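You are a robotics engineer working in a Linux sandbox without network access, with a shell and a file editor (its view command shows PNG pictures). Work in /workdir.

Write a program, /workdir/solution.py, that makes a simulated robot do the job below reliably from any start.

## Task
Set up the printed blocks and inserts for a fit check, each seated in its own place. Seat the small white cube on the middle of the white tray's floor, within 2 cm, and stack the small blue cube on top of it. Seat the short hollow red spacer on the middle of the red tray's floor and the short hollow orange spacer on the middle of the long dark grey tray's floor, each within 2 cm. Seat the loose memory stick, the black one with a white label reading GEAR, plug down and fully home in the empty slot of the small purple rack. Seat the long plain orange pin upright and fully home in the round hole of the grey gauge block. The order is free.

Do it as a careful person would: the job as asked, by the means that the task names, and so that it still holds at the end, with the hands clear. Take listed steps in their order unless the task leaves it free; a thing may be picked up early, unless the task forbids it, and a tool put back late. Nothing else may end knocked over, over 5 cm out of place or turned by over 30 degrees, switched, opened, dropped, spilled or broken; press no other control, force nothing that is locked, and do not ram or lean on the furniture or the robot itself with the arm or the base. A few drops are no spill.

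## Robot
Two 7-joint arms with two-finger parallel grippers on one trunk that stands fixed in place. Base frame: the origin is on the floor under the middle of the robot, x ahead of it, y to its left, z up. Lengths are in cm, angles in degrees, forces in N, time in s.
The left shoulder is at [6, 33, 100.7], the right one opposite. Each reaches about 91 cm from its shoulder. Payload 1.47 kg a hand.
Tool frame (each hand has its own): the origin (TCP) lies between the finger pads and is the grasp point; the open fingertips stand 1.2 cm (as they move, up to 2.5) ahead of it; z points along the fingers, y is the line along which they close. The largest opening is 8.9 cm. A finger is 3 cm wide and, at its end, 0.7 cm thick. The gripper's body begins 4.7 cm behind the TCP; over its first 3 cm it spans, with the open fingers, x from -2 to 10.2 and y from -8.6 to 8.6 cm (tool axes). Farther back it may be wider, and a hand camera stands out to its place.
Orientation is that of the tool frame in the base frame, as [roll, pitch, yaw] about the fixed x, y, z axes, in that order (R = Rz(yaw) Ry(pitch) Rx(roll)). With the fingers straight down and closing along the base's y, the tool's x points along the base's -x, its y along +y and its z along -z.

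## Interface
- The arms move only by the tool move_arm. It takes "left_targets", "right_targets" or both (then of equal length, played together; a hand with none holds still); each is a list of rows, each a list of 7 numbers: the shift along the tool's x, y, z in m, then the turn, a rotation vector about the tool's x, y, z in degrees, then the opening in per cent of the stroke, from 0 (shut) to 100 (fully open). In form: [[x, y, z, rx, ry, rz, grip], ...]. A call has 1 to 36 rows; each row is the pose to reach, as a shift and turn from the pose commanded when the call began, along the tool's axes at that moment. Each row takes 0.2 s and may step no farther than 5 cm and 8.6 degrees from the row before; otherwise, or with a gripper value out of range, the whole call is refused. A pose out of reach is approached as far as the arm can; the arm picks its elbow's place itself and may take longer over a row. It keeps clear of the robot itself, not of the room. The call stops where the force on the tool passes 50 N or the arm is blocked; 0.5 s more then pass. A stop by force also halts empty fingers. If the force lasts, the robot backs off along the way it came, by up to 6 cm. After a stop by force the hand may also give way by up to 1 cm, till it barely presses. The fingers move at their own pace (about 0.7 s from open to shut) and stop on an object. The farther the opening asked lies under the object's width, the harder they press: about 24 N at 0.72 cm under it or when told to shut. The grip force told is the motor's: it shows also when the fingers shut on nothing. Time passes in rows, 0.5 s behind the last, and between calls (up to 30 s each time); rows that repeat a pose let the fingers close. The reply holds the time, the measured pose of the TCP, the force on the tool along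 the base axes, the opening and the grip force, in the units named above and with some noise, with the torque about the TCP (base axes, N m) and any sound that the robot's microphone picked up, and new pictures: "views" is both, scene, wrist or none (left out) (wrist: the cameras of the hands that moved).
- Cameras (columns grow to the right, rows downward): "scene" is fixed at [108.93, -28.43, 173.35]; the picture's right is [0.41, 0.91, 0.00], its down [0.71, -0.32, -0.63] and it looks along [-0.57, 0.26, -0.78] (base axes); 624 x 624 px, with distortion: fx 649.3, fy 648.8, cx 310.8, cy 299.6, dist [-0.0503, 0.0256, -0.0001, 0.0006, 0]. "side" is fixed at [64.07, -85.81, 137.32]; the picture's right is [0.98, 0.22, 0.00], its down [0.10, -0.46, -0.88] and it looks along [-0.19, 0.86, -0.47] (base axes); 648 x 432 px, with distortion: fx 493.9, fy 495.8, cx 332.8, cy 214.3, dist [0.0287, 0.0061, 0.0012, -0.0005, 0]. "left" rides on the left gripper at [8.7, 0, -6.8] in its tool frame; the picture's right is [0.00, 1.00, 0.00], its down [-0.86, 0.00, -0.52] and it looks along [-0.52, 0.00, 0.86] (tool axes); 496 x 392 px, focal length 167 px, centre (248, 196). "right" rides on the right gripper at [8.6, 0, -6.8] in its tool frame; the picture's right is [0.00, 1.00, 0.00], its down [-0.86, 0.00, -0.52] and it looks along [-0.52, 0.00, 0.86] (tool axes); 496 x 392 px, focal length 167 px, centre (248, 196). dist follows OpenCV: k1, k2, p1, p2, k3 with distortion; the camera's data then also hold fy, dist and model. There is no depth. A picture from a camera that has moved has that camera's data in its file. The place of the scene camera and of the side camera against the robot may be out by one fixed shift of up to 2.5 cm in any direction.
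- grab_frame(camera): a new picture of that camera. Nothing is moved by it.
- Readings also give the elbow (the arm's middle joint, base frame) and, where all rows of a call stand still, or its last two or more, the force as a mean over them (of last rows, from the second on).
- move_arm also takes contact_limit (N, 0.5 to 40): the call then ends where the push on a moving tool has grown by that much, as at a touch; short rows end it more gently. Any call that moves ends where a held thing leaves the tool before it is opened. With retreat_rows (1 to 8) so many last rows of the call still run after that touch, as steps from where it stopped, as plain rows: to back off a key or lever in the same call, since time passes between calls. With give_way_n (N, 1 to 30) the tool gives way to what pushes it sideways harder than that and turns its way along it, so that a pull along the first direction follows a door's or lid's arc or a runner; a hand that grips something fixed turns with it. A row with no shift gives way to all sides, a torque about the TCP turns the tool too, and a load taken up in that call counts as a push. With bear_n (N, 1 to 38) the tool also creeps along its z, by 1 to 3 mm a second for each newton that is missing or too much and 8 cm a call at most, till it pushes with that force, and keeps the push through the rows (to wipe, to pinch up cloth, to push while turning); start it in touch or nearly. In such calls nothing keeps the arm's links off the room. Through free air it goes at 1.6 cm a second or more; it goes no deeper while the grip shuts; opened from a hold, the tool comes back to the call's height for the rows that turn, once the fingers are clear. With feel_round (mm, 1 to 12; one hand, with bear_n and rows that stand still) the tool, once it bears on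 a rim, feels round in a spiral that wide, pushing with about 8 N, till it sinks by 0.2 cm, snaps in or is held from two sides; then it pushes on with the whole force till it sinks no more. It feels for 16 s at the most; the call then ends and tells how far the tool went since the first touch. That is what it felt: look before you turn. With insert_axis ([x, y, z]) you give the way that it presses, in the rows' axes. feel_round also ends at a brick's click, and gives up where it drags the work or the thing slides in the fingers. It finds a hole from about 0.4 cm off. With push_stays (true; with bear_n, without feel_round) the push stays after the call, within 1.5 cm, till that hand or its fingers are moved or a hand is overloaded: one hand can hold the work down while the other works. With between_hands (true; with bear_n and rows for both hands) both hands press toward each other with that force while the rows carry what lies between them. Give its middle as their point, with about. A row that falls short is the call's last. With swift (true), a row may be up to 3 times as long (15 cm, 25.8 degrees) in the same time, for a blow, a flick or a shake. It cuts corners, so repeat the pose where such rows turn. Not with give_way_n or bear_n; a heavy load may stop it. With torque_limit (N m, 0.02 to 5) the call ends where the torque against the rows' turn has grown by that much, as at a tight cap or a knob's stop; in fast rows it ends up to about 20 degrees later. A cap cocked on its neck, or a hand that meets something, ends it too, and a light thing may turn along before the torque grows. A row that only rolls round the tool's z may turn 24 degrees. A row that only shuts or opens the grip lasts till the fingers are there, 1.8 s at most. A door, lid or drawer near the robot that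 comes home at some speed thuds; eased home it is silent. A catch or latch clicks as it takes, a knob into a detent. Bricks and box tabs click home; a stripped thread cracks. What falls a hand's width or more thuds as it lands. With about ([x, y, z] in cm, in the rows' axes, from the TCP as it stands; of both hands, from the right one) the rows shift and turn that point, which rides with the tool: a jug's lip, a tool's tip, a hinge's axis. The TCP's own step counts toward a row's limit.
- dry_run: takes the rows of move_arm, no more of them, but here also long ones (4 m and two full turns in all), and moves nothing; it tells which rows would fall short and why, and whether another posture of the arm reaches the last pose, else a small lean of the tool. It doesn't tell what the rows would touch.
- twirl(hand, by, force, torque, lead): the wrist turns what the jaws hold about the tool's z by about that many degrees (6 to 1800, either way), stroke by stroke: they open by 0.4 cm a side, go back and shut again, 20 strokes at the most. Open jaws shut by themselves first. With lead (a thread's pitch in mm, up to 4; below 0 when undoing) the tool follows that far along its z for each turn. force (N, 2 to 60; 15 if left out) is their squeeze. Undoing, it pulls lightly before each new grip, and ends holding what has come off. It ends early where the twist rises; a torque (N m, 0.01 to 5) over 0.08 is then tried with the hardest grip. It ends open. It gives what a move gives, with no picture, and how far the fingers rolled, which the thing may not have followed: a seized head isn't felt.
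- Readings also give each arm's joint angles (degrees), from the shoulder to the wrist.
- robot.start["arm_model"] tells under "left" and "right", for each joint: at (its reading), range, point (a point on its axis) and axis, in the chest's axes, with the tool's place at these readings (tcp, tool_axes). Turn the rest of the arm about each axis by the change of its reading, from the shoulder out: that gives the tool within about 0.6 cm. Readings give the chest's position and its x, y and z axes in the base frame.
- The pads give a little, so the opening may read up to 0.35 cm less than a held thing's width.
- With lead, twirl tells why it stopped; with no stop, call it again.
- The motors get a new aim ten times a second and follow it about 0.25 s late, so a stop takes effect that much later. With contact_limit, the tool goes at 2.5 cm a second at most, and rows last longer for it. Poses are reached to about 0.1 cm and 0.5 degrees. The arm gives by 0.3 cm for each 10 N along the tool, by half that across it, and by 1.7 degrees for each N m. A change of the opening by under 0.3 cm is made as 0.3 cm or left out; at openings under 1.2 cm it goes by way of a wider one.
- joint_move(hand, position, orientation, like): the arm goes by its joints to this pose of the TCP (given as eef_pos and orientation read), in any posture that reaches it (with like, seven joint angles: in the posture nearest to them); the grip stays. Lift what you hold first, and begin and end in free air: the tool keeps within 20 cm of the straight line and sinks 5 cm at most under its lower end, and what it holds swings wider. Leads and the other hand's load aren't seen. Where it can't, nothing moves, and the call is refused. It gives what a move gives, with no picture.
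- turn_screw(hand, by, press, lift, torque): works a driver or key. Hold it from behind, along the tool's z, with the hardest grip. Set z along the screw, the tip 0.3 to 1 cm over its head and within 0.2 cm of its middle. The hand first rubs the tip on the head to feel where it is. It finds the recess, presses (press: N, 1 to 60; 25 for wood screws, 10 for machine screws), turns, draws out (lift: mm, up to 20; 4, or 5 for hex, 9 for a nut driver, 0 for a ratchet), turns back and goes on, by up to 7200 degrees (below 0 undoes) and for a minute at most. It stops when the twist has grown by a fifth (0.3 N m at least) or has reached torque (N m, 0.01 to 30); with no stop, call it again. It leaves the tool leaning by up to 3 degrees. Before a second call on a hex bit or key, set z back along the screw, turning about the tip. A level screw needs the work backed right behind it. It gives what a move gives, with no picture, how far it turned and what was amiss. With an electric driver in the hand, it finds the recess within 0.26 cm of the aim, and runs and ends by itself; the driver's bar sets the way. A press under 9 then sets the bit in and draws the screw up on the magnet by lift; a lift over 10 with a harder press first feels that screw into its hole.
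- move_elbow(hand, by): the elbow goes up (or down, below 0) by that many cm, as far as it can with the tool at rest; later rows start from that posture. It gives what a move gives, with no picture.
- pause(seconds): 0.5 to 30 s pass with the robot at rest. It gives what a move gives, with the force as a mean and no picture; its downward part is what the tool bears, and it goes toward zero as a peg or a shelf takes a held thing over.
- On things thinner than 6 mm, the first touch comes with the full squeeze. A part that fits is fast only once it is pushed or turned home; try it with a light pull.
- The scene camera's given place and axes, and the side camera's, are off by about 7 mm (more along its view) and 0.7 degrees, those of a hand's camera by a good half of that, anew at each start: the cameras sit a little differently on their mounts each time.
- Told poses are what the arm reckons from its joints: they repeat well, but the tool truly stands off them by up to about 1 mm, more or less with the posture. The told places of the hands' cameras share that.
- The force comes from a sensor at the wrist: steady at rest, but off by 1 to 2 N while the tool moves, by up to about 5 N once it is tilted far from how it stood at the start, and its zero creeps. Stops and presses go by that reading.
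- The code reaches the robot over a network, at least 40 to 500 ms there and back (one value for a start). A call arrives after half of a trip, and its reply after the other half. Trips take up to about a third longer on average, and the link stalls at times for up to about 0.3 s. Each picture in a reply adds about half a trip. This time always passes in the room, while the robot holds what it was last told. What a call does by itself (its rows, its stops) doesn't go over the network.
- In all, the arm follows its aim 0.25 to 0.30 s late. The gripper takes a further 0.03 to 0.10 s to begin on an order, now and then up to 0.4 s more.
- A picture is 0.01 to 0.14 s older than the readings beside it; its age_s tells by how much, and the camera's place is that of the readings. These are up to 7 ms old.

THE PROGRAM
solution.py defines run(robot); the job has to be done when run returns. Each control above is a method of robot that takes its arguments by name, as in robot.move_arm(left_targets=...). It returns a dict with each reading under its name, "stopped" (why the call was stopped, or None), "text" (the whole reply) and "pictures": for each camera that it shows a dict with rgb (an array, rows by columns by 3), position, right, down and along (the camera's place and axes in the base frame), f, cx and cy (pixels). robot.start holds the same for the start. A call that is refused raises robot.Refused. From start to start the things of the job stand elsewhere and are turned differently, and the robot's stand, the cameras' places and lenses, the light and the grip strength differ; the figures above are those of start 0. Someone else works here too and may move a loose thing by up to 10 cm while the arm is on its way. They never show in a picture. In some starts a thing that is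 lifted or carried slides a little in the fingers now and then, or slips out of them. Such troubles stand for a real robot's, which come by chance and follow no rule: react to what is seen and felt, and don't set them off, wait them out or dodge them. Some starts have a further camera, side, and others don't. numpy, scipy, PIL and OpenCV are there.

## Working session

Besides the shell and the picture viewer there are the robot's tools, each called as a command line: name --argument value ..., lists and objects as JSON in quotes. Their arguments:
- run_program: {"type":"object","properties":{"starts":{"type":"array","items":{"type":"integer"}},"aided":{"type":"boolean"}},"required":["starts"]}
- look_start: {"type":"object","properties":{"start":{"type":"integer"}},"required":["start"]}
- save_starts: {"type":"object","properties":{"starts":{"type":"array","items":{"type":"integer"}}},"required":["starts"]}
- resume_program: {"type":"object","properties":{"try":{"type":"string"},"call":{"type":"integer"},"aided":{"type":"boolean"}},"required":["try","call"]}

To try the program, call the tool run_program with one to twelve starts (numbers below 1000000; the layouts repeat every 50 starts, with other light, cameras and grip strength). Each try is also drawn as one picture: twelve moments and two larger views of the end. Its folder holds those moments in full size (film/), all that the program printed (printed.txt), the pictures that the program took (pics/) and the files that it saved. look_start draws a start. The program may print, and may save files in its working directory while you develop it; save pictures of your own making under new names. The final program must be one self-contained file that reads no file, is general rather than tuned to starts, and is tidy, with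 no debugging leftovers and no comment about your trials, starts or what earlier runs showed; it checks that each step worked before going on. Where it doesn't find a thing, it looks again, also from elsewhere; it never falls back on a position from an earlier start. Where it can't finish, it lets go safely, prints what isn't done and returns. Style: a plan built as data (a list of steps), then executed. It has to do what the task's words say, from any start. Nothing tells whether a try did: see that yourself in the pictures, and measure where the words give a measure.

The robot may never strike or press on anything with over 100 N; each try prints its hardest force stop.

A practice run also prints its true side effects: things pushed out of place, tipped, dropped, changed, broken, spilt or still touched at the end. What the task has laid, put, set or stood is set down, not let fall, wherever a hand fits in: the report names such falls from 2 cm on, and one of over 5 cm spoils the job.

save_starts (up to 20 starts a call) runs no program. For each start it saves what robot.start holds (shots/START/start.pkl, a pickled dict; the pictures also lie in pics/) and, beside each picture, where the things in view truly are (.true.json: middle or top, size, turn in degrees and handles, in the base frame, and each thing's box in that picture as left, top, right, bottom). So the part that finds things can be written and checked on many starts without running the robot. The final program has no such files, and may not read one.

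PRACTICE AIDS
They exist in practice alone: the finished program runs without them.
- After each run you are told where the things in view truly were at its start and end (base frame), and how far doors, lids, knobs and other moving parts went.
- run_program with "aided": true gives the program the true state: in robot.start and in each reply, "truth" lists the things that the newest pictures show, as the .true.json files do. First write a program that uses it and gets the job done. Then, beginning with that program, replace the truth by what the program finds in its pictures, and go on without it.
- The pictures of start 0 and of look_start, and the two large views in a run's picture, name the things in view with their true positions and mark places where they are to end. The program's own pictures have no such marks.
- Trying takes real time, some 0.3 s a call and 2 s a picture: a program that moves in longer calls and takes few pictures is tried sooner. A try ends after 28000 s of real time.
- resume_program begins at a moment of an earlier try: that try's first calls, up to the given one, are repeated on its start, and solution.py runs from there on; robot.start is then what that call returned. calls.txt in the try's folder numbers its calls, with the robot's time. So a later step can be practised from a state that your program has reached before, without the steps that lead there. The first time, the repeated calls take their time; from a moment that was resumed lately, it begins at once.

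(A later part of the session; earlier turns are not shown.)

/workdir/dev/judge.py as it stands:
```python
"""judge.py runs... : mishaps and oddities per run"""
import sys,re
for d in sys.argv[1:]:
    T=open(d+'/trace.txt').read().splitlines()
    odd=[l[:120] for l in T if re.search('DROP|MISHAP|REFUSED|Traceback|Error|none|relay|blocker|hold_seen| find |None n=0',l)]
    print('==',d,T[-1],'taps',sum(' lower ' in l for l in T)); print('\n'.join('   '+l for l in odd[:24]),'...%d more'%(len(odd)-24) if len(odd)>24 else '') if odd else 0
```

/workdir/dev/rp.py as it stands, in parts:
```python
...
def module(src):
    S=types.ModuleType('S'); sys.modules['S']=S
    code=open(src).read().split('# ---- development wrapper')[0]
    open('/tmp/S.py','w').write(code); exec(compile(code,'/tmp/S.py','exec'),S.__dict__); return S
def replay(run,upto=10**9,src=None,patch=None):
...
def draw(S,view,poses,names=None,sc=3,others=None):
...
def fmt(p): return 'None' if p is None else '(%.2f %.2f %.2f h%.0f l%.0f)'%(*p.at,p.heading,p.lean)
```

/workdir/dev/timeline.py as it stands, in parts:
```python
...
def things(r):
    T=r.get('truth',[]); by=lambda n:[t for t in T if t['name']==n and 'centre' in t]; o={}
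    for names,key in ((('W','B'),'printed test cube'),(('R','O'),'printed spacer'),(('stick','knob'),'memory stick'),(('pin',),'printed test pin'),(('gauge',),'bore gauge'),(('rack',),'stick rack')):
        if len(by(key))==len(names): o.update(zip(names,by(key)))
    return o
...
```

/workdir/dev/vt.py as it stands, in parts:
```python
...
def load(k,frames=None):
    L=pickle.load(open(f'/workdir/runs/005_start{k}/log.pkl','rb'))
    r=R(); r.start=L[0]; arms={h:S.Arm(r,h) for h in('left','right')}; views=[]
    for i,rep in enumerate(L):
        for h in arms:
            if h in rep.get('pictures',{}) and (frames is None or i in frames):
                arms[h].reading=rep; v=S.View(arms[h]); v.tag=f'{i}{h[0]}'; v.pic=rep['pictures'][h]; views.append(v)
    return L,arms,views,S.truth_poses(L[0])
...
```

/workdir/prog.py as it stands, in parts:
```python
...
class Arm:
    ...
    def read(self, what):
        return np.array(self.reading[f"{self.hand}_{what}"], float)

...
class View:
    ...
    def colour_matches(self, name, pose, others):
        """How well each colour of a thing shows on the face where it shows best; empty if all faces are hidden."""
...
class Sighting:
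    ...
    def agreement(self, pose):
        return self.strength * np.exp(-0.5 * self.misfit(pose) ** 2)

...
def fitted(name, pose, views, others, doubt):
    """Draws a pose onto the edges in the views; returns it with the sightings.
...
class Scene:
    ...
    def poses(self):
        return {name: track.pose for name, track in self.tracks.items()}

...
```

```bash
cd /workdir && for d in runs/013_*; do python3 dev/judge.py $d; python3 dev/timeline.py $d | grep -v "force on the tool\|dry" | cut -c1-150; done
```

```text
== runs/013_start105 278 cpu 56 taps 9
   32 DROP red spacer (42.24 -33.29 94.58 h-45 l-55)
   36 MISHAP bring test drop
   49 find red spacer 0.73 (39.75 -39.91 91.13 h15 l90) n=2
   61 route red spacer none
   61 MISHAP perform no grip on the red spacer suits
   73 DROP stick (44.51 -11.49 97.23 h1 l30)
   77 MISHAP bring test drop
   90 find stick 0.41 None n=0
   93 find stick 0.53 (38.72 -17.92 90.34 h304 l90) n=3
   128 DROP pin (33.76 5.82 94.43 h-42 l30)
   132 MISHAP bring test drop
   145 find pin 0.76 (32.28 7.92 91.14 h136 l90) n=2
   214 route red spacer none
   214 MISHAP perform no grip on the red spacer suits
   262 route red spacer none
   262 MISHAP perform no grip on the red spacer suits 
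== runs/013_start105
32   moved R [ 42.3 -33.3  94.6] -> [ 39.7 -39.9  91.1] yaw 106.0 tilt 90 hand right [ 43.2 -34.3  96.3]
73   moved stick [ 44.6 -11.5  97.2] -> [ 38.7 -17.9  90.4] yaw -145.0 tilt 90 hand right [ 45.5 -11.5 100.5]
128   moved pin [33.8  5.8 94.5] -> [32.4  7.8 91.2] yaw -135.0 tilt 90 hand left [32.2  7.  97.1]
lowest elbow 113.98
== runs/013_start106 317 cpu 70 taps 12
   32 DROP red spacer (55.55 -35.51 95.86 h-35 l-55)
   36 MISHAP bring test drop
   49 find red spacer 0.76 (52.98 -38.65 91.18 h79 l90) n=2
   66 hold_seen red spacer (0.06 0.00 -2.80 h0 l40) -> (0.19 0.00 -2.92 h0 l44)
   66 check red tray 0.00/0.00 None n=0
   72 find red tray 0.89 (61.92 -46.55 91.77 h175 l0) n=2
   72 MISHAP bring the red spacer cannot be left at its goal
   74 MISHAP bring the red spacer cannot be left at its goal
   76 MISHAP bring the red spacer cannot be left at its goal
   78 MISHAP bring the red spacer cannot be left at its goal
   92 find red spacer 0.88 (56.40 -30.55 91.02 h-10 l0) n=2
   131 DROP stick (52.54 -11.29 96.84 h111 l34)
   135 MISHAP bring test drop
   148 find stick 0.67 (51.64 -20.59 90.36 h266 l90) n=2
   148 route stick none
   149 route stick none
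   150 relay stick (46.40 -5.60 90.36 h-30 l90)
   158 MISHAP take the fingers did not close on the stick
   170 find stick 0.73 (51.83 -21.92 90.35 h266 l90) n=2
   170 route stick none
   171 route stick none
   172 relay stick (46.40 -5.60 90.35 h-30 l90)
   180 MISHAP take the fingers did not close on the stick
   192 find stick 0.71 (51.94 -23.12 90.34 h264 l90) n=2 ...21 more
== runs/013_start106
32   moved R [ 55.7 -35.6  95.7] -> [ 52.9 -38.7  91.1] yaw 170.0 tilt 90 hand right [ 56.7 -36.4  97.7]
80   moved R [ 58.2 -38.4  94.9] -> [ 56.4 -30.6  91. ] yaw -149.0 tilt 179 hand right [ 56.6 -38.1  97.4]
131   moved stick [ 52.5 -11.2  96.9] -> [ 51.6 -20.6  90.4] yaw 176.0 tilt 90 hand right [ 52.2 -10.6 100.1]
157   moved stick [ 51.6 -20.6  90.4] -> [ 51.8 -22.2  90.4] yaw 177.0 tilt 90 hand right [ 50.7 -20.3  93.3]
179   moved stick [ 51.8 -22.   90.4] -> [ 51.9 -23.2  90.4] yaw 174.0 tilt 90 hand right [ 50.9 -21.6  93.3]
205   moved pin [65.3  9.4 94.5] -> [62.9 10.6 91.2] yaw -119.0 tilt 90 hand left [63.5 10.3 97.2]
lowest elbow 106.8
== runs/013_start107 192 cpu 30 taps 11
   32 DROP red spacer (49.20 -33.38 93.42 h26 l-55)
   36 MISHAP bring test drop
   49 find red spacer 0.84 (48.20 -33.83 91.01 h14 l0) n=2
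   88 DROP stick (49.08 -11.30 98.35 h154 l13)
   92 MISHAP bring test drop
   105 find stick 0.69 (53.41 -9.04 90.41 h258 l90) n=2
   140 DROP pin (47.13 15.78 96.88 h-29 l30)
   144 MISHAP bring test drop
   157 find pin 0.76 (45.15 16.45 91.21 h159 l90) n=2 
== runs/013_start107
32   moved R [ 49.3 -33.3  93.4] -> [ 48.3 -33.8  91. ] yaw -88.0 tilt 0 hand right [ 50.5 -32.8  95.2]
88   moved stick [ 49.  -11.2  98.3] -> [53.5 -9.  90.4] yaw 167.0 tilt 90 hand right [ 47.3 -10.4 101.2]
121   slide stick [-0.3 -0.   3.4] [-0.2  0.   3.5] tilt 0 move_arm ['left_targets']
140   moved pin [47.2 15.7 96.8] -> [46.9 15.8 93.3] yaw 164.0 tilt 24 hand left [45.4 16.7 99.5]
141   moved pin [46.9 15.8 93.3] -> [45.2 16.4 91.2] yaw -111.0 tilt 90 hand left [45.4 16.7 99.5]
lowest elbow 115.29
== runs/013_start64 481 cpu 189 taps 11
   32 DROP red spacer (46.92 -38.95 95.93 h30 l-55)
   36 MISHAP bring test drop
   49 find red spacer 0.80 (47.67 -45.99 91.25 h-10 l90) n=2
   62 hold_seen red spacer (0.06 0.00 -2.80 h0 l40) -> (0.17 0.00 -2.90 h0 l45)
   62 MISHAP bring the red spacer cannot be left at its goal
   64 MISHAP bring the red spacer cannot be left at its goal
   66 MISHAP bring the red spacer cannot be left at its goal
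   68 MISHAP bring the red spacer cannot be left at its goal
   82 find red spacer 0.88 (56.78 -35.34 91.35 h-1 l0) n=2
   101 DROP stick (47.17 -1.12 95.99 h74 l53)
   105 MISHAP bring test drop
   118 find stick 0.75 (47.33 1.19 90.38 h329 l90) n=2
   118 route stick none
   119 route stick none
   120 relay stick (41.40 -7.60 90.38 h-30 l90)
   128 MISHAP take the fingers did not close on the stick
   140 find stick 0.72 (39.19 2.65 90.37 h329 l90) n=2
   140 route stick none
   141 route stick none
   142 relay stick (41.40 -7.60 90.37 h-30 l90)
   194 DROP pin (38.06 6.89 94.46 h-41 l30)
   198 MISHAP bring test drop
   211 find pin 0.16 None n=0
   214 find pin 0.13 None n=0 ...37 more
== runs/013_start64
32   moved R [ 46.9 -39.   95.8] -> [ 47.7 -46.   91.1] yaw -101.0 tilt 90 hand right [ 48.1 -38.2  97.7]
lowest elbow 112.69
```

```bash
cd /workdir && grep -n "" runs/013_start106/trace.txt | sed -n 8,50p | cut -c1-170; python3 - <<'EOF'
import pickle,numpy as np
np.set_printoptions(precision=2,suppress=True,linewidth=200)
L=pickle.load(open('/workdir/runs/013_start106/log.pkl','rb'))
for i in list(range(151,161))+list(range(177,182)):
    n,kw,r=L[i]
    if n=='move_arm':
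        h='right' if 'right_targets' in kw else 'left'
        print(i,h,len(kw[h+'_targets']),{k:v for k,v in kw.items() if 'targets' not in k},np.array(r[h+'_eef_pos']),np.array(r[h+'_orientation']),np.array(r[h+'_ft_force']),r[h+'_grip_width'],(r['stopped'] or '')[:110])
for i,(n,kw,r) in enumerate(L):
    if isinstance(r,dict) and r.get('stopped') and '50' in r['stopped']: print(i,r['stopped'])
EOF
cat > /tmp/a6.py <<'EOF'
import sys; sys.path.insert(0,'/workdir/dev')
from rp import *
S=module('runs/013_start106/solution.py')
L=pickle.load(open('/workdir/runs/013_start106/log.pkl','rb'))
ims=[L[i][2]['pictures']['right']['rgb'][:,:,::-1] for i in range(140,200) if isinstance(L[i][2],dict) and L[i][2].get('pictures',{}).get('right')]
print([i for i in range(140,200) if isinstance(L[i][2],dict) and L[i][2].get('pictures',{}).get('right')])
cv2.imwrite('g.png',np.hstack([cv2.resize(np.ascontiguousarray(im[60:330,120:380]),None,fx=2,fy=2) for im in ims[1:4]]))
EOF
python3 /tmp/a6.py
```

```text
8:43 check red tray 0.91/0.91 (61.91 -46.51 91.73 h175 l0) n=5
9:49 find red spacer 0.76 (52.98 -38.65 91.18 h79 l90) n=2
10:53 check red spacer 0.79/0.79 (52.98 -38.66 91.22 h80 l90) n=3
11:58 lower right -0.21
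12:61 take red spacer right (53.36 -36.52 92.98 h-100 l50) hold (0.06 0.00 -2.80 h0 l40) play 0.3
13:66 hold_seen red spacer (0.06 0.00 -2.80 h0 l40) -> (0.19 0.00 -2.92 h0 l44)
14:66 check red tray 0.00/0.00 None n=0
15:72 find red tray 0.89 (61.92 -46.55 91.77 h175 l0) n=2
16:72 MISHAP bring the red spacer cannot be left at its goal
17:74 MISHAP bring the red spacer cannot be left at its goal
18:76 MISHAP bring the red spacer cannot be left at its goal
19:78 MISHAP bring the red spacer cannot be left at its goal
20:80 lower right 4.88
21:86 check red tray 0.92/0.92 (61.93 -46.57 91.77 h175 l0) n=3
22:92 find red spacer 0.88 (56.40 -30.55 91.02 h-10 l0) n=2
23:96 check red spacer 0.85/0.85 (56.41 -30.56 91.02 h-10 l0) n=3
24:99 lower right None
25:101 take red spacer right (55.72 -30.43 93.23 h-10 l30) hold (-0.50 0.00 -2.27 h0 l-30) play 1.1
26:104 check red tray 0.90/0.84 (61.93 -46.58 91.77 h175 l0) n=4
27:106 bring (61.93 -46.58 91.37 h355 l0) hand (61.24 -46.52 93.58 h-5 l30) bench 90.02
28:107 lower right 0.03
29:111 check red spacer 0.77/0.77 (61.99 -46.56 91.37 h355 l0) n=1
30:116 check stick 0.84/0.85 (54.15 2.06 93.87 h0 l90) n=8
31:123 check stick 0.85/0.85 (54.15 2.05 93.86 h0 l90) n=9
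32:126 lower right -0.21
33:129 take stick right (51.87 2.04 96.42 h0 l50) hold (-0.49 0.00 -3.39 h0 l40) play 1.1
34:131 DROP stick (52.54 -11.29 96.84 h111 l34)
35:135 MISHAP bring test drop
36:142 check rack 0.73/0.73 (55.01 -19.98 90.66 h0 l0) n=8
37:148 find stick 0.67 (51.64 -20.59 90.36 h266 l90) n=2
38:148 route stick none
39:149 route stick none
40:150 relay stick (46.40 -5.60 90.36 h-30 l90)
41:153 check stick 0.75/0.65 (51.63 -20.59 90.35 h267 l90) n=3
42:156 lower right None
43:158 MISHAP take the fingers did not close on the stick
44:164 check rack 0.73/0.73 (55.01 -19.98 90.65 h-0 l0) n=9
45:170 find stick 0.73 (51.83 -21.92 90.35 h266 l90) n=2
46:170 route stick none
47:171 route stick none
48:172 relay stick (46.40 -5.60 90.35 h-30 l90)
49:175 check stick 0.71/0.52 (51.84 -21.92 90.34 h265 l90) n=3
50:178 lower right None
151 right 17 {} [ 50.67 -20.63  99.52] [179.7   0.   -3.9] [0.3 0.3 0. ] 8.89 
152 right 1 {'views': 'wrist'} [ 50.68 -20.63  99.52] [179.7   0.   -3.9] [ 0.2  0.4 -0.2] 8.89 
154 right 1 {} [ 50.5  -20.55  99.49] [-179.9    0.2   -3.6] [ 0.   0.7 -0.1] 7.41 
155 right 32 {'contact_limit': 3.5} [ 50.61 -20.51  92.09] [-179.9    0.2   -3.5] [ 0.2  0.5 -0.2] 7.41 
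156 right 1 {} [ 50.47 -20.51  92.62] [179.9  -0.5  -3.4] [ 0.   0.8 -0.1] 7.41 
157 right 1 {} [ 50.67 -20.27  93.33] [179.2  -0.9  -3.2] [-0.3  1.   1.8] 1.29 stopped in row 1 (right hand): the force on the tool passed its limit at 50 N (the readings are from after the
158 right 1 {} [ 50.66 -20.32  93.29] [179.5  -0.8  -3.1] [ 0.5 -0.3  2.5] 1.86 
159 right 12 {} [ 50.66 -20.3  104.92] [-179.9   -0.9   -3. ] [ 0.5  0.3 -0.3] 1.86 
160 right 1 {} [ 50.65 -20.31 104.89] [-179.9   -0.8   -3. ] [ 0.4  0.2 -0.2] 8.89 
177 right 32 {'contact_limit': 3.5} [ 50.74 -21.9   92.08] [-179.5    0.    -4.7] [0.3 0.6 0.1] 6.57 
178 right 1 {} [ 50.76 -21.77  92.61] [-179.9   -0.3   -4.7] [ 0.2  0.4 -0.1] 6.57 
179 right 1 {} [ 50.92 -21.56  93.28] [179.9  -0.5  -4.7] [ 0.1  0.2 -0.3] 0.0 stopped in row 1 (right hand): the force on the tool passed its limit at 50 N (the readings are from after the
180 right 1 {} [ 50.92 -21.56  93.3 ] [-180.    -0.6   -4.7] [ 0.   0.1 -0.3] 0.61 
181 right 12 {} [ 50.96 -21.46 104.94] [-180.    -0.6   -4.7] [ 0.   0.3 -0.1] 0.61 
157 stopped in row 1 (right hand): the force on the tool passed its limit at 50 N (the readings are from after the stop); the commanded pose is now the measured one
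179 stopped in row 1 (right hand): the force on the tool passed its limit at 50 N (the readings are from after the stop); the commanded pose is now the measured one
[141, 144, 147, 152, 163, 166, 169, 174, 185, 188, 191]
```

View /workdir/g.png

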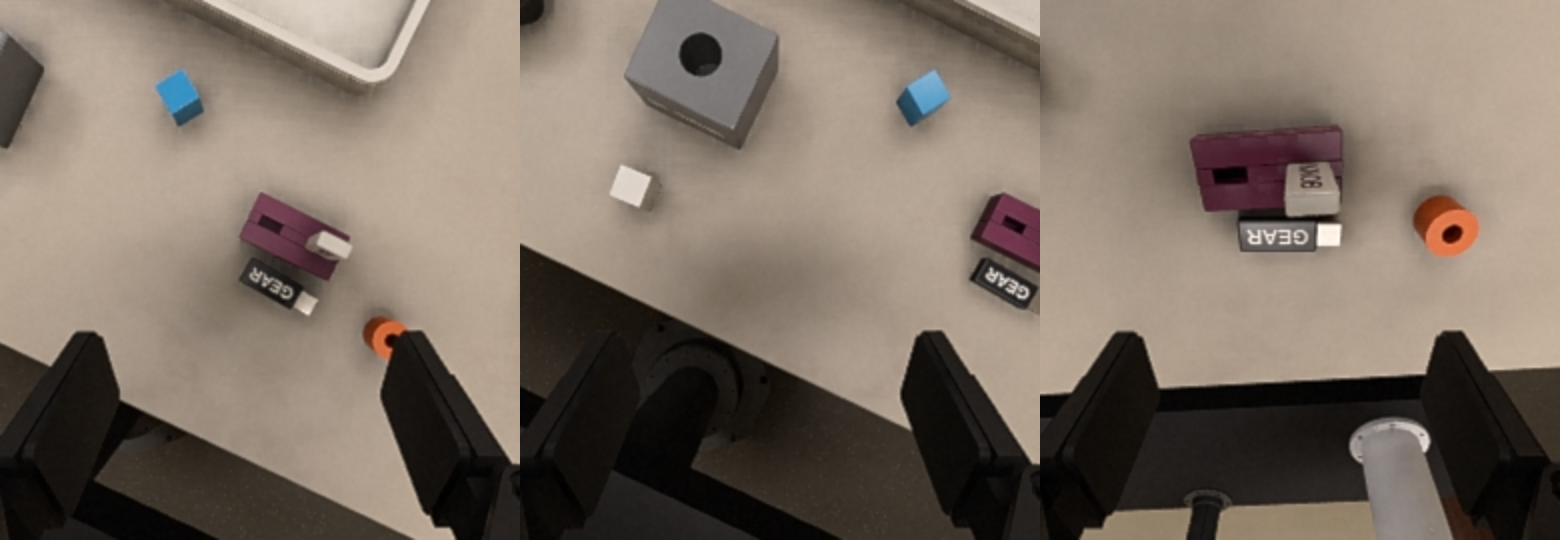

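```bash
cd /workdir && python3 - <<'EOF'
import pickle,numpy as np,sys
sys.argv=['x']; exec(open('dev/timeline.py').read())
for r in ('105','106','107','64'):
    L=pickle.load(open('/workdir/runs/013_start%s/log.pkl'%r,'rb')); last={}
    for i,(n,kw,x) in enumerate(L):
        if isinstance(x,dict):
            for k,t in things(x).items(): last[k]=(i,t['tilt'])
            if r in('106','64') and 60<=i<=66 and 'R' in things(x): print('  ',i,things(x)['R']['tilt'],things(x)['R']['centre'],x.get('right_orientation'))
    print(r,last)
L=pickle.load(open('/workdir/runs/013_start105/log.pkl','rb'))
for i in range(49,63):
    n,kw,x=L[i]; print(i,n,[k for k in kw],[str(v)[:150] for k,v in x.items() if 'short' in k])
EOF
sed -n 18,48p runs/013_start64/trace.txt | cut -c1-150
```

```text
105 {'W': (277, 0), 'B': (277, 0), 'R': (277, 90), 'O': (277, 0), 'stick': (277, 0), 'knob': (277, 0), 'pin': (277, 180), 'gauge': (270, 0), 'rack': (276, 0)}
   60 90 [53.0, -38.7, 92.4] [-179.4, -50.2, -100.5]
   61 90 [53.0, -38.7, 92.4] None
   62 90 [53.0, -38.7, 92.4] None
   63 179 [61.9, -46.6, 93.3] [-179.8, 39.7, 70.0]
   64 178 [61.9, -46.6, 93.3] [-179.8, 40.3, 70.4]
   65 178 [61.8, -46.6, 93.3] [-179.8, 40.3, 70.4]
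   66 178 [61.8, -46.6, 93.3] None
106 {'W': (316, 0), 'B': (316, 0), 'R': (316, 180), 'O': (316, 0), 'stick': (315, 90), 'knob': (315, 0), 'pin': (316, 0), 'gauge': (311, 0), 'rack': (315, 0)}
107 {'W': (191, 0), 'B': (191, 0), 'R': (191, 0), 'O': (191, 0), 'stick': (189, 0), 'knob': (189, 0), 'pin': (191, 0), 'gauge': (187, 0), 'rack': (189, 0)}
   60 178 [56.7, -35.4, 93.3] [179.7, 40.1, -75.2]
   61 178 [56.7, -35.4, 93.3] [179.6, 40.0, -75.1]
   62 178 [56.7, -35.4, 93.3] [179.6, 40.0, -75.1]
   63 178 [56.7, -35.4, 95.3] [-179.8, 39.7, -75.3]
   64 178 [56.7, -35.4, 95.3] [-179.8, 39.7, -75.3]
   65 178 [56.7, -35.5, 99.2] [-179.9, 39.7, -75.3]
   66 178 [56.7, -35.5, 99.2] [-179.9, 39.7, -75.3]
64 {'W': (69, 0), 'B': (69, 0), 'R': (69, 178), 'O': (69, 0), 'stick': (69, 90), 'knob': (69, 0), 'pin': (69, 0), 'gauge': (21, 0), 'rack': (69, 0)}
49 dry_run ['right_targets'] []
50 dry_run ['right_targets'] []
51 move_arm ['right_targets'] []
52 move_arm ['right_targets', 'views'] []
53 dry_run ['right_targets'] ['row 13, 14, 15, 16, 17 (row 13: joint 7 at its end (1 is at the shoulder); short by 1.0 cm and 131.0 degrees; another posture of the arm reaches the l']
54 dry_run ['right_targets'] ['row 13, 14, 15, 16, 17 (row 13: joint 7 at its end (1 is at the shoulder); short by 1.1 cm and 144.0 degrees; another posture of the arm reaches the l']
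55 dry_run ['right_targets'] ["row 13, 14, 15, 16, 17, 18 (row 13: the arm would meet the robot's body; short by 0.6 cm and 116.0 degrees; another posture of the arm reaches the las"]
56 dry_run ['right_targets'] ['row 13, 14, 15, 16, 17, 18, 19 (row 13: joint 7 at its end (1 is at the shoulder); short by 0.9 cm and 120.0 degrees; another posture of the arm reach']
57 dry_run ['right_targets'] ["row 11, 12, 13, 14, 15, 16, 17, 18, 19, 20, 21, 22, 23, 24, 25 (row 11: the arm would meet the robot's body; short by 0.1 cm and 75.0 degrees; another"]
58 dry_run ['right_targets'] ["row 11, 12, 13, 14, 15, 16, 17, 18, 19, 20, 21 (row 11: the arm would meet the robot's body; short by 0.1 cm and 75.0 degrees; another posture of the "]
59 dry_run ['right_targets'] ["row 11, 12, 13, 14, 15, 16, 17, 18, 19, 20, 21, 22, 23, 24, 25 (row 11: the arm would meet the robot's body; short by 0.1 cm and 74.0 degrees; another"]
60 dry_run ['right_targets'] ["row 11, 12, 13, 14, 15, 16, 17, 18, 19, 20, 21, 22, 23, 24, 25, 26, 27, 28 (row 11: the arm would meet the robot's body; short by 0.1 cm and 74.0 degr"]
61 dry_run ['right_targets'] []
62 dry_run ['right_targets'] []
68 MISHAP bring the red spacer cannot be left at its goal
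70 lower right 1.15
76 check red tray 0.92/0.92 (56.68 -35.30 91.75 h-0 l0) n=8
82 find red spacer 0.88 (56.78 -35.34 91.35 h-1 l0) n=2
87 check stick 0.81/0.81 (49.12 7.00 93.90 h0 l90) n=8
93 check stick 0.84/0.83 (49.12 7.00 93.89 h0 l90) n=9
96 lower right -0.28
99 take stick right (46.84 6.99 96.45 h0 l50) hold (-0.49 0.00 -3.39 h0 l40) play 1.1
101 DROP stick (47.17 -1.12 95.99 h74 l53)
105 MISHAP bring test drop
112 check rack 0.78/0.77 (49.99 -15.01 90.69 h-0 l0) n=7
118 find stick 0.75 (47.33 1.19 90.38 h329 l90) n=2
118 route stick none
119 route stick none
120 relay stick (41.40 -7.60 90.38 h-30 l90)
123 check stick 0.77/0.77 (47.35 1.18 90.37 h329 l90) n=3
126 lower left -0.17
128 MISHAP take the fingers did not close on the stick
134 check rack 0.52/0.52 (50.00 -15.01 90.67 h-0 l0) n=8
140 find stick 0.72 (39.19 2.65 90.37 h329 l90) n=2
140 route stick none
141 route stick none
142 relay stick (41.40 -7.60 90.37 h-30 l90)
145 check stick 0.78/0.78 (39.20 2.64 90.36 h329 l90) n=3
148 lower left -0.25
151 take stick left (39.72 2.32 92.66 h-31 l0) hold (-0.60 -0.00 -2.30 h0 l90) play 1.1
156 bring (41.40 -7.60 90.37 h-30 l90) hand (41.92 -7.90 92.67 h-30 l0) bench 89.96
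157 lower left -0.05
161 check stick 0.78/0.78 (41.33 -7.68 90.37 h-30 l90) n=1
164 check stick 0.84/0.84 (41.30 -7.65 90.36 h-30 l90) n=2
167 lower left -0.2
```

```bash
cd /workdir && python3 - <<'EOF'
import pickle,numpy as np,glob
from scipy.spatial.transform import Rotation as Ro
np.set_printoptions(precision=0,suppress=True,linewidth=200)
s=pickle.load(open('runs/012_start67/log.pkl','rb'))[0][2]
print(s['arm_model']['left'])
for run in ('012_start67','012_start65'):
  L=pickle.load(open('runs/%s/log.pkl'%run,'rb'))
  for h,sy in (('left',33),('right',-33)):
    prev=None
    for i,(n,kw,r) in enumerate(L):
        if n=='dry_run' or not isinstance(r,dict): continue
        j=np.array(r[h+'_joint angles']); p=np.array(r[h+'_eef_pos'])
        if prev is not None and abs(j-prev).max()<25: continue
        prev=j; R=Ro.from_euler('xyz',r[h+'_orientation'],degrees=True).as_matrix()@np.diag([1,-1,-1]); hd=np.degrees(np.arctan2(-R[0,1],R[1,1])); lv=np.array([np.cos(np.radians(hd)),np.sin(np.radians(hd)),0]); lean=np.degrees(np.arctan2(-R[:,2]@lv,R[2,2]))
        b=np.degrees(np.arctan2(p[1]-sy,p[0]-6))
        print(run[-2:],h[0],i,n[:5],p,'h %.0f l %.0f twist %.0f'%(hd,lean,(hd-b+180)%360-180),j,np.array(r[h+'_elbow']))
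EOF
```

```text
{'at': [63.66, -21.26, -23.55, 96.17, -8.49, 103.33, -140.41], 'range': [[-175.0, 175.0], [-116.0, 118.0], [-175.0, 175.0], [-3.0, 181.0], [-175.0, 175.0], [-95.0, 178.0], [-175.0, 175.0]], 'point': [[6.0, 33.0, 0.0], [6.0, 33.0, 0.0], [1.29, 42.52, 27.31], [5.16, 39.43, 29.05], [30.22, 20.21, 44.4], [30.22, 20.21, 44.4], [36.07, 15.36, 34.69]], 'axis': [[0.0, 0.0, -1.0], [0.8962, 0.4437, 0.0], [0.1609, -0.3249, -0.9319], [0.6564, 0.7404, -0.1448], [-0.7501, 0.6199, -0.2303], [0.6372, 0.7707, -0.0011], [0.0009, 0.0007, 1.0]], 'slides': [False, False, False, False, False, False, False], 'tcp': [36.06, 15.35, 19.71], 'tool_axes': [[-1.0, -0.0001, 0.0009], [-0.0001, 1.0, -0.0007], [-0.0009, -0.0007, -1.0]]}
67 l 0 start [ 36.  15. 120.] h 180 l 0 twist -150 [  64.  -21.  -24.   96.   -8.  103. -140.] [  5.  39. 130.]
67 l 1 move_ [ 44.  32. 117.] h -90 l 20 twist -89 [ 38. -21. -38. 101.   7.  94. -88.] [  3.  40. 130.]
67 l 5 move_ [ 36.  24. 117.] h 0 l 35 twist 17 [  2. -58.  12. 139.   5.  64.  11.] [-16.  32. 120.]
67 l 11 move_ [ 44.  12. 103.] h -30 l 30 twist -0 [ 16. -30.  13. 146.  12.  34.  -9.] [ -4.  35. 129.]
67 l 14 move_ [ 45. -10. 103.] h -47 l 30 twist 0 [ 21.   0.  27. 118.   0.  31.   0.] [ 10.  29. 130.]
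67 l 16 move_ [ 27.  52. 120.] h 0 l 10 twist -42 [ -1. -44. -23. 112. -13. 100. -23.] [-11.  35. 125.]
67 l 40 move_ [ 48.  -8. 100.] h -96 l 30 twist -51 [ 41.  10.  -5. 105.  34.  53. -77.] [ 14.  26. 129.]
67 l 48 move_ [60.  0. 98.] h -38 l 30 twist -7 [ 50.  15. -20. 110.  19.  28. -21.] [ 15.  25. 128.]
67 l 57 move_ [ 27.  52. 120.] h -0 l 10 twist -42 [ 23. -52. -30. 111. -24. 105.  -9.] [-12.  43. 122.]
67 l 80 move_ [ 41.  -7. 100.] h -43 l 30 twist 6 [ 46.  -8.   4. 132.  -6.  27.  12.] [  7.  32. 130.]
67 l 88 move_ [44. 46. 95.] h -38 l 30 twist -57 [ 32. -39. -59. 146.  -9.  42. -57.] [ -5.  46. 125.]
67 l 100 move_ [ 47.   7. 103.] h -1 l 45 twist 32 [ -6. -27.  41. 142. -22.  23.  56.] [ -3.  29. 129.]
67 l 109 move_ [ 47. -13. 102.] h -179 l -45 twist -131 [ 40.  14.  21. 104. -58.  53. -88.] [ 14.  24. 128.]
67 l 122 move_ [ 44.  14. 103.] h -34 l 15 twist -7 [ 17. -22.   8. 132.   6.  55. -12.] [  0.  34. 130.]
67 l 148 move_ [ 39.  47. 103.] h 13 l 30 twist -10 [-13. -46. -12. 156.  -5.  40.  -7.] [-11.  30. 125.]
67 l 150 move_ [ 27.  52. 120.] h 0 l 10 twist -42 [-11. -42. -19. 112.  -8.  98. -28.] [-10.  32. 126.]
67 r 0 start [ 35. -18. 120.] h -180 l 0 twist 152 [  66.  -27.  -25.  101.  -11.  104. -139.] [  4. -42. 129.]
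67 r 3 move_ [ 44. -32. 117.] h 90 l 20 twist 88 [ 43. -22. -41. 102.   6.  94. -86.] [  3. -40. 129.]
67 r 7 move_ [ 36. -24. 117.] h -0 l 35 twist -17 [  3. -58.  12. 139.   3.  64.  12.] [-16. -33. 121.]
67 r 9 move_ [ 27. -52. 120.] h 0 l 10 twist 42 [  2. -45. -25. 112. -14. 100. -21.] [-11. -36. 125.]
67 r 19 move_ [ 38.   7. 100.] h 22 l 30 twist -30 [ -4. -16.  58. 130.  -5.  33.  37.] [  1. -28. 130.]
67 r 27 move_ [60. -4. 96.] h 22 l 30 twist -7 [-16.  15.  46. 116. -31.  26.  29.] [ 18. -32. 128.]
67 r 36 move_ [ 27. -52. 120.] h 0 l 10 twist 42 [-34. -38.  -8. 113.   2.  97. -41.] [ -6. -26. 127.]
67 r 37 joint [ 27. -52. 120.] h 0 l 10 twist 42 [  1. -45. -24. 112. -14.  99. -22.] [-11. -35. 125.]
67 r 60 move_ [ 44. -21. 100.] h -9 l 30 twist -27 [ -0. -36.  24. 152.  -2.  36.  32.] [ -8. -31. 127.]
67 r 71 move_ [ 56. -33.  95.] h -9 l 30 twist -9 [-11.  -9.  12. 141.  -9.  19.  18.] [  7. -32. 130.]
67 r 77 move_ [ 27. -52. 120.] h 0 l 10 twist 42 [-11. -41. -20. 112.  -8.  98. -29.] [ -9. -32. 126.]
67 r 152 move_ [ 50. -27. 103.] h 0 l 30 twist -8 [ -5. -28.  14. 145.   4.  33.   6.] [ -3. -31. 129.]
67 r 155 move_ [ 54.  -1. 103.] h 28 l 30 twist -6 [  5.   1.  30. 117.  -6.  32.  11.] [ 11. -30. 130.]
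67 r 160 move_ [ 27. -52. 120.] h -0 l 10 twist 42 [-10. -42. -19. 113.  -9.  98. -28.] [-10. -32. 126.]
65 l 0 start [ 35.  18. 117.] h 180 l 0 twist -152 [  54.  -27.  -18.  107.   -8.   99. -143.] [  2.  41. 129.]
65 l 1 move_ [ 44.  32. 118.] h -90 l 20 twist -89 [ 31. -18. -34.  99.  10.  97. -90.] [  3.  38. 130.]
65 l 5 move_ [ 36.  24. 118.] h 0 l 35 twist 17 [ -2. -58.  14. 137.   8.  66.   8.] [-16.  31. 120.]
65 l 11 move_ [ 44.  16. 103.] h -25 l 30 twist 0 [ 10. -35.  14. 148.  14.  36. -10.] [ -6.  34. 128.]
65 l 14 move_ [ 45.  -5. 103.] h -44 l 30 twist 0 [ 16.  -8.  28. 126.   7.  31.  -5.] [  6.  30. 130.]
65 l 16 move_ [ 27.  52. 120.] h -0 l 10 twist -42 [ -6. -42. -22. 112. -10.  98. -26.] [-10.  33. 126.]
65 l 39 move_ [ 51.   2. 100.] h -25 l 30 twist 9 [  6.  -4.  29. 127.  -7.  27.  16.] [  8.  30. 130.]
65 l 55 move_ [ 50.  11. 103.] h -34 l 30 twist -8 [ 12. -17.  13. 135.  16.  32. -21.] [  2.  33. 130.]
65 l 59 move_ [ 56.  -3. 100.] h -24 l 30 twist 12 [ 13.   9.  26. 112. -20.  32.  28.] [ 15.  29. 129.]
65 l 76 move_ [ 27.  52. 120.] h -0 l 10 twist -42 [-23. -38. -14. 112.  -3.  97. -35.] [ -7.  29. 127.]
65 l 99 move_ [ 38.   3. 100.] h -45 l 30 twist -1 [  3. -33.  39. 146.  38.  35. -29.] [ -7.  30. 128.]
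65 l 107 move_ [54. 47. 97.] h 14 l 30 twist -3 [-41. -11.  24. 139.  15.  21. -14.] [  7.  31. 130.]
65 l 119 move_ [ 27.  52. 120.] h 0 l 10 twist -42 [-44. -38.  -3. 113.   5.  97. -44.] [ -4.  24. 127.]
65 l 120 joint [ 27.  52. 120.] h 0 l 10 twist -42 [ -6. -43. -21. 112. -10.  98. -26.] [-10.  33. 125.]
65 l 153 move_ [ 40.  16. 103.] h -26 l 15 twist 1 [ 10. -33.  14. 140.  10.  58.  -7.] [ -6.  34. 128.]
65 l 166 move_ [50. 13. 97.] h -30 l 15 twist -6 [  9.  -8.  14. 130.   6.  43. -10.] [  7.  32. 130.]
65 l 181 move_ [ 27.  52. 120.] h 0 l 10 twist -42 [-18. -40. -16. 113.  -5.  97. -32.] [ -9.  30. 126.]
65 r 0 start [ 31.  -8. 124.] h 180 l 0 twist 135 [  42.  -14.    2.   86.    1.  108. -135.] [  4. -34. 130.]
65 r 3 move_ [ 44. -32. 118.] h 90 l 20 twist 88 [ 16. -16. -22.  99.  14.  98. -94.] [  4. -36. 130.]
65 r 7 move_ [ 36. -24. 118.] h 0 l 35 twist -17 [-12. -61.  18. 137.  16.  67.   0.] [-16. -26. 119.]
65 r 9 move_ [ 27. -52. 120.] h 0 l 10 twist 42 [-16. -40. -17. 112.  -6.  98. -31.] [ -9. -30. 126.]
65 r 19 move_ [ 39.   9. 100.] h 46 l 30 twist -5 [ -6. -13.  57. 130.  17.  28.  -6.] [  3. -28. 130.]
65 r 27 move_ [65. -1. 96.] h 45 l 30 twist 17 [-13.  29.  45. 101. -19.  30.  -8.] [ 24. -33. 124.]
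65 r 36 move_ [ 27. -52. 120.] h 0 l 10 twist 42 [-45. -37.  -2. 112.   6.  98. -46.] [ -4. -24. 127.]
65 r 79 move_ [ 45. -21. 100.] h 29 l 30 twist 12 [-21. -39.  33. 150.  45.  43. -47.] [ -7. -25. 126.]
65 r 90 move_ [ 55. -36.  96.] h 24 l 30 twist 28 [-31. -10.  23. 138.  40.  31. -63.] [  7. -31. 130.]
65 r 96 move_ [ 27. -52. 120.] h -0 l 10 twist 42 [-49. -37.   0. 112.   8.  98. -47.] [ -3. -23. 127.]
65 r 126 move_ [ 47.  12. 103.] h -0 l 50 twist -48 [-50. -62.  86. 111.  38.  38.  32.] [ -6. -10. 115.]
65 r 135 move_ [ 47.  -8. 102.] h 180 l -40 twist 149 [-78.  34. 126. 136. -72.  57. -94.] [ 13. -45. 127.]
65 r 149 move_ [ 27. -52. 120.] h -0 l 10 twist 42 [-144.   59.  149.  109.  -32.  111.    2.] [-11. -49. 120.]
65 r 150 joint [ 27. -52. 120.] h 0 l 10 twist 42 [-15. -40. -17. 112.  -6.  98. -31.] [ -9. -30. 126.]
65 r 183 move_ [ 48. -30. 103.] h -4 l 30 twist -8 [-10. -31.  15. 146.   6.  35.   4.] [ -4. -30. 128.]
65 r 186 move_ [ 59.   3. 103.] h 29 l 30 twist -5 [  3.  14.  35. 104. -20.  36.  19.] [ 17. -29. 128.]
65 r 191 move_ [ 27. -52. 120.] h 0 l 10 twist 42 [-18. -40. -16. 113.  -5.  98. -32.] [ -9. -30. 126.]
```

```bash
cd /workdir && cat > /tmp/a7.py <<'EOF'
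import sys; sys.path.insert(0,'/workdir/dev')
from rp import *
S,job,log=replay('runs/013_start106',65)
sc=job.scene; v=S.VIEWS[-1]; print(v.call,v.at,sc.last.keys())
p=sc.last.get('red tray') or sc.poses['red tray']; others={**sc.poses,**job.in_hand}
q,sg=S.fitted('red tray',p,[v],others,S.RESTING); print(fmt(p),fmt(q),[(s.share,s.agreement(q).mean()) for s in sg],v.colour_matches('red tray',q,others),v.bench_colour)
cv2.imwrite('g.png',draw(S,v,{**others,'red tray':p},sc=2))
EOF
python3 /tmp/a7.py
```

```text
white cube: the right hand fell short of its pose
diverged at 23 move_arm dry_run
19 [ 52.53   0.94 112.45] dict_keys([])
(61.91 -46.47 91.65 h175 l0) (61.91 -46.47 91.65 h175 l0) [] [] [164.09 148.43 133.02]
```

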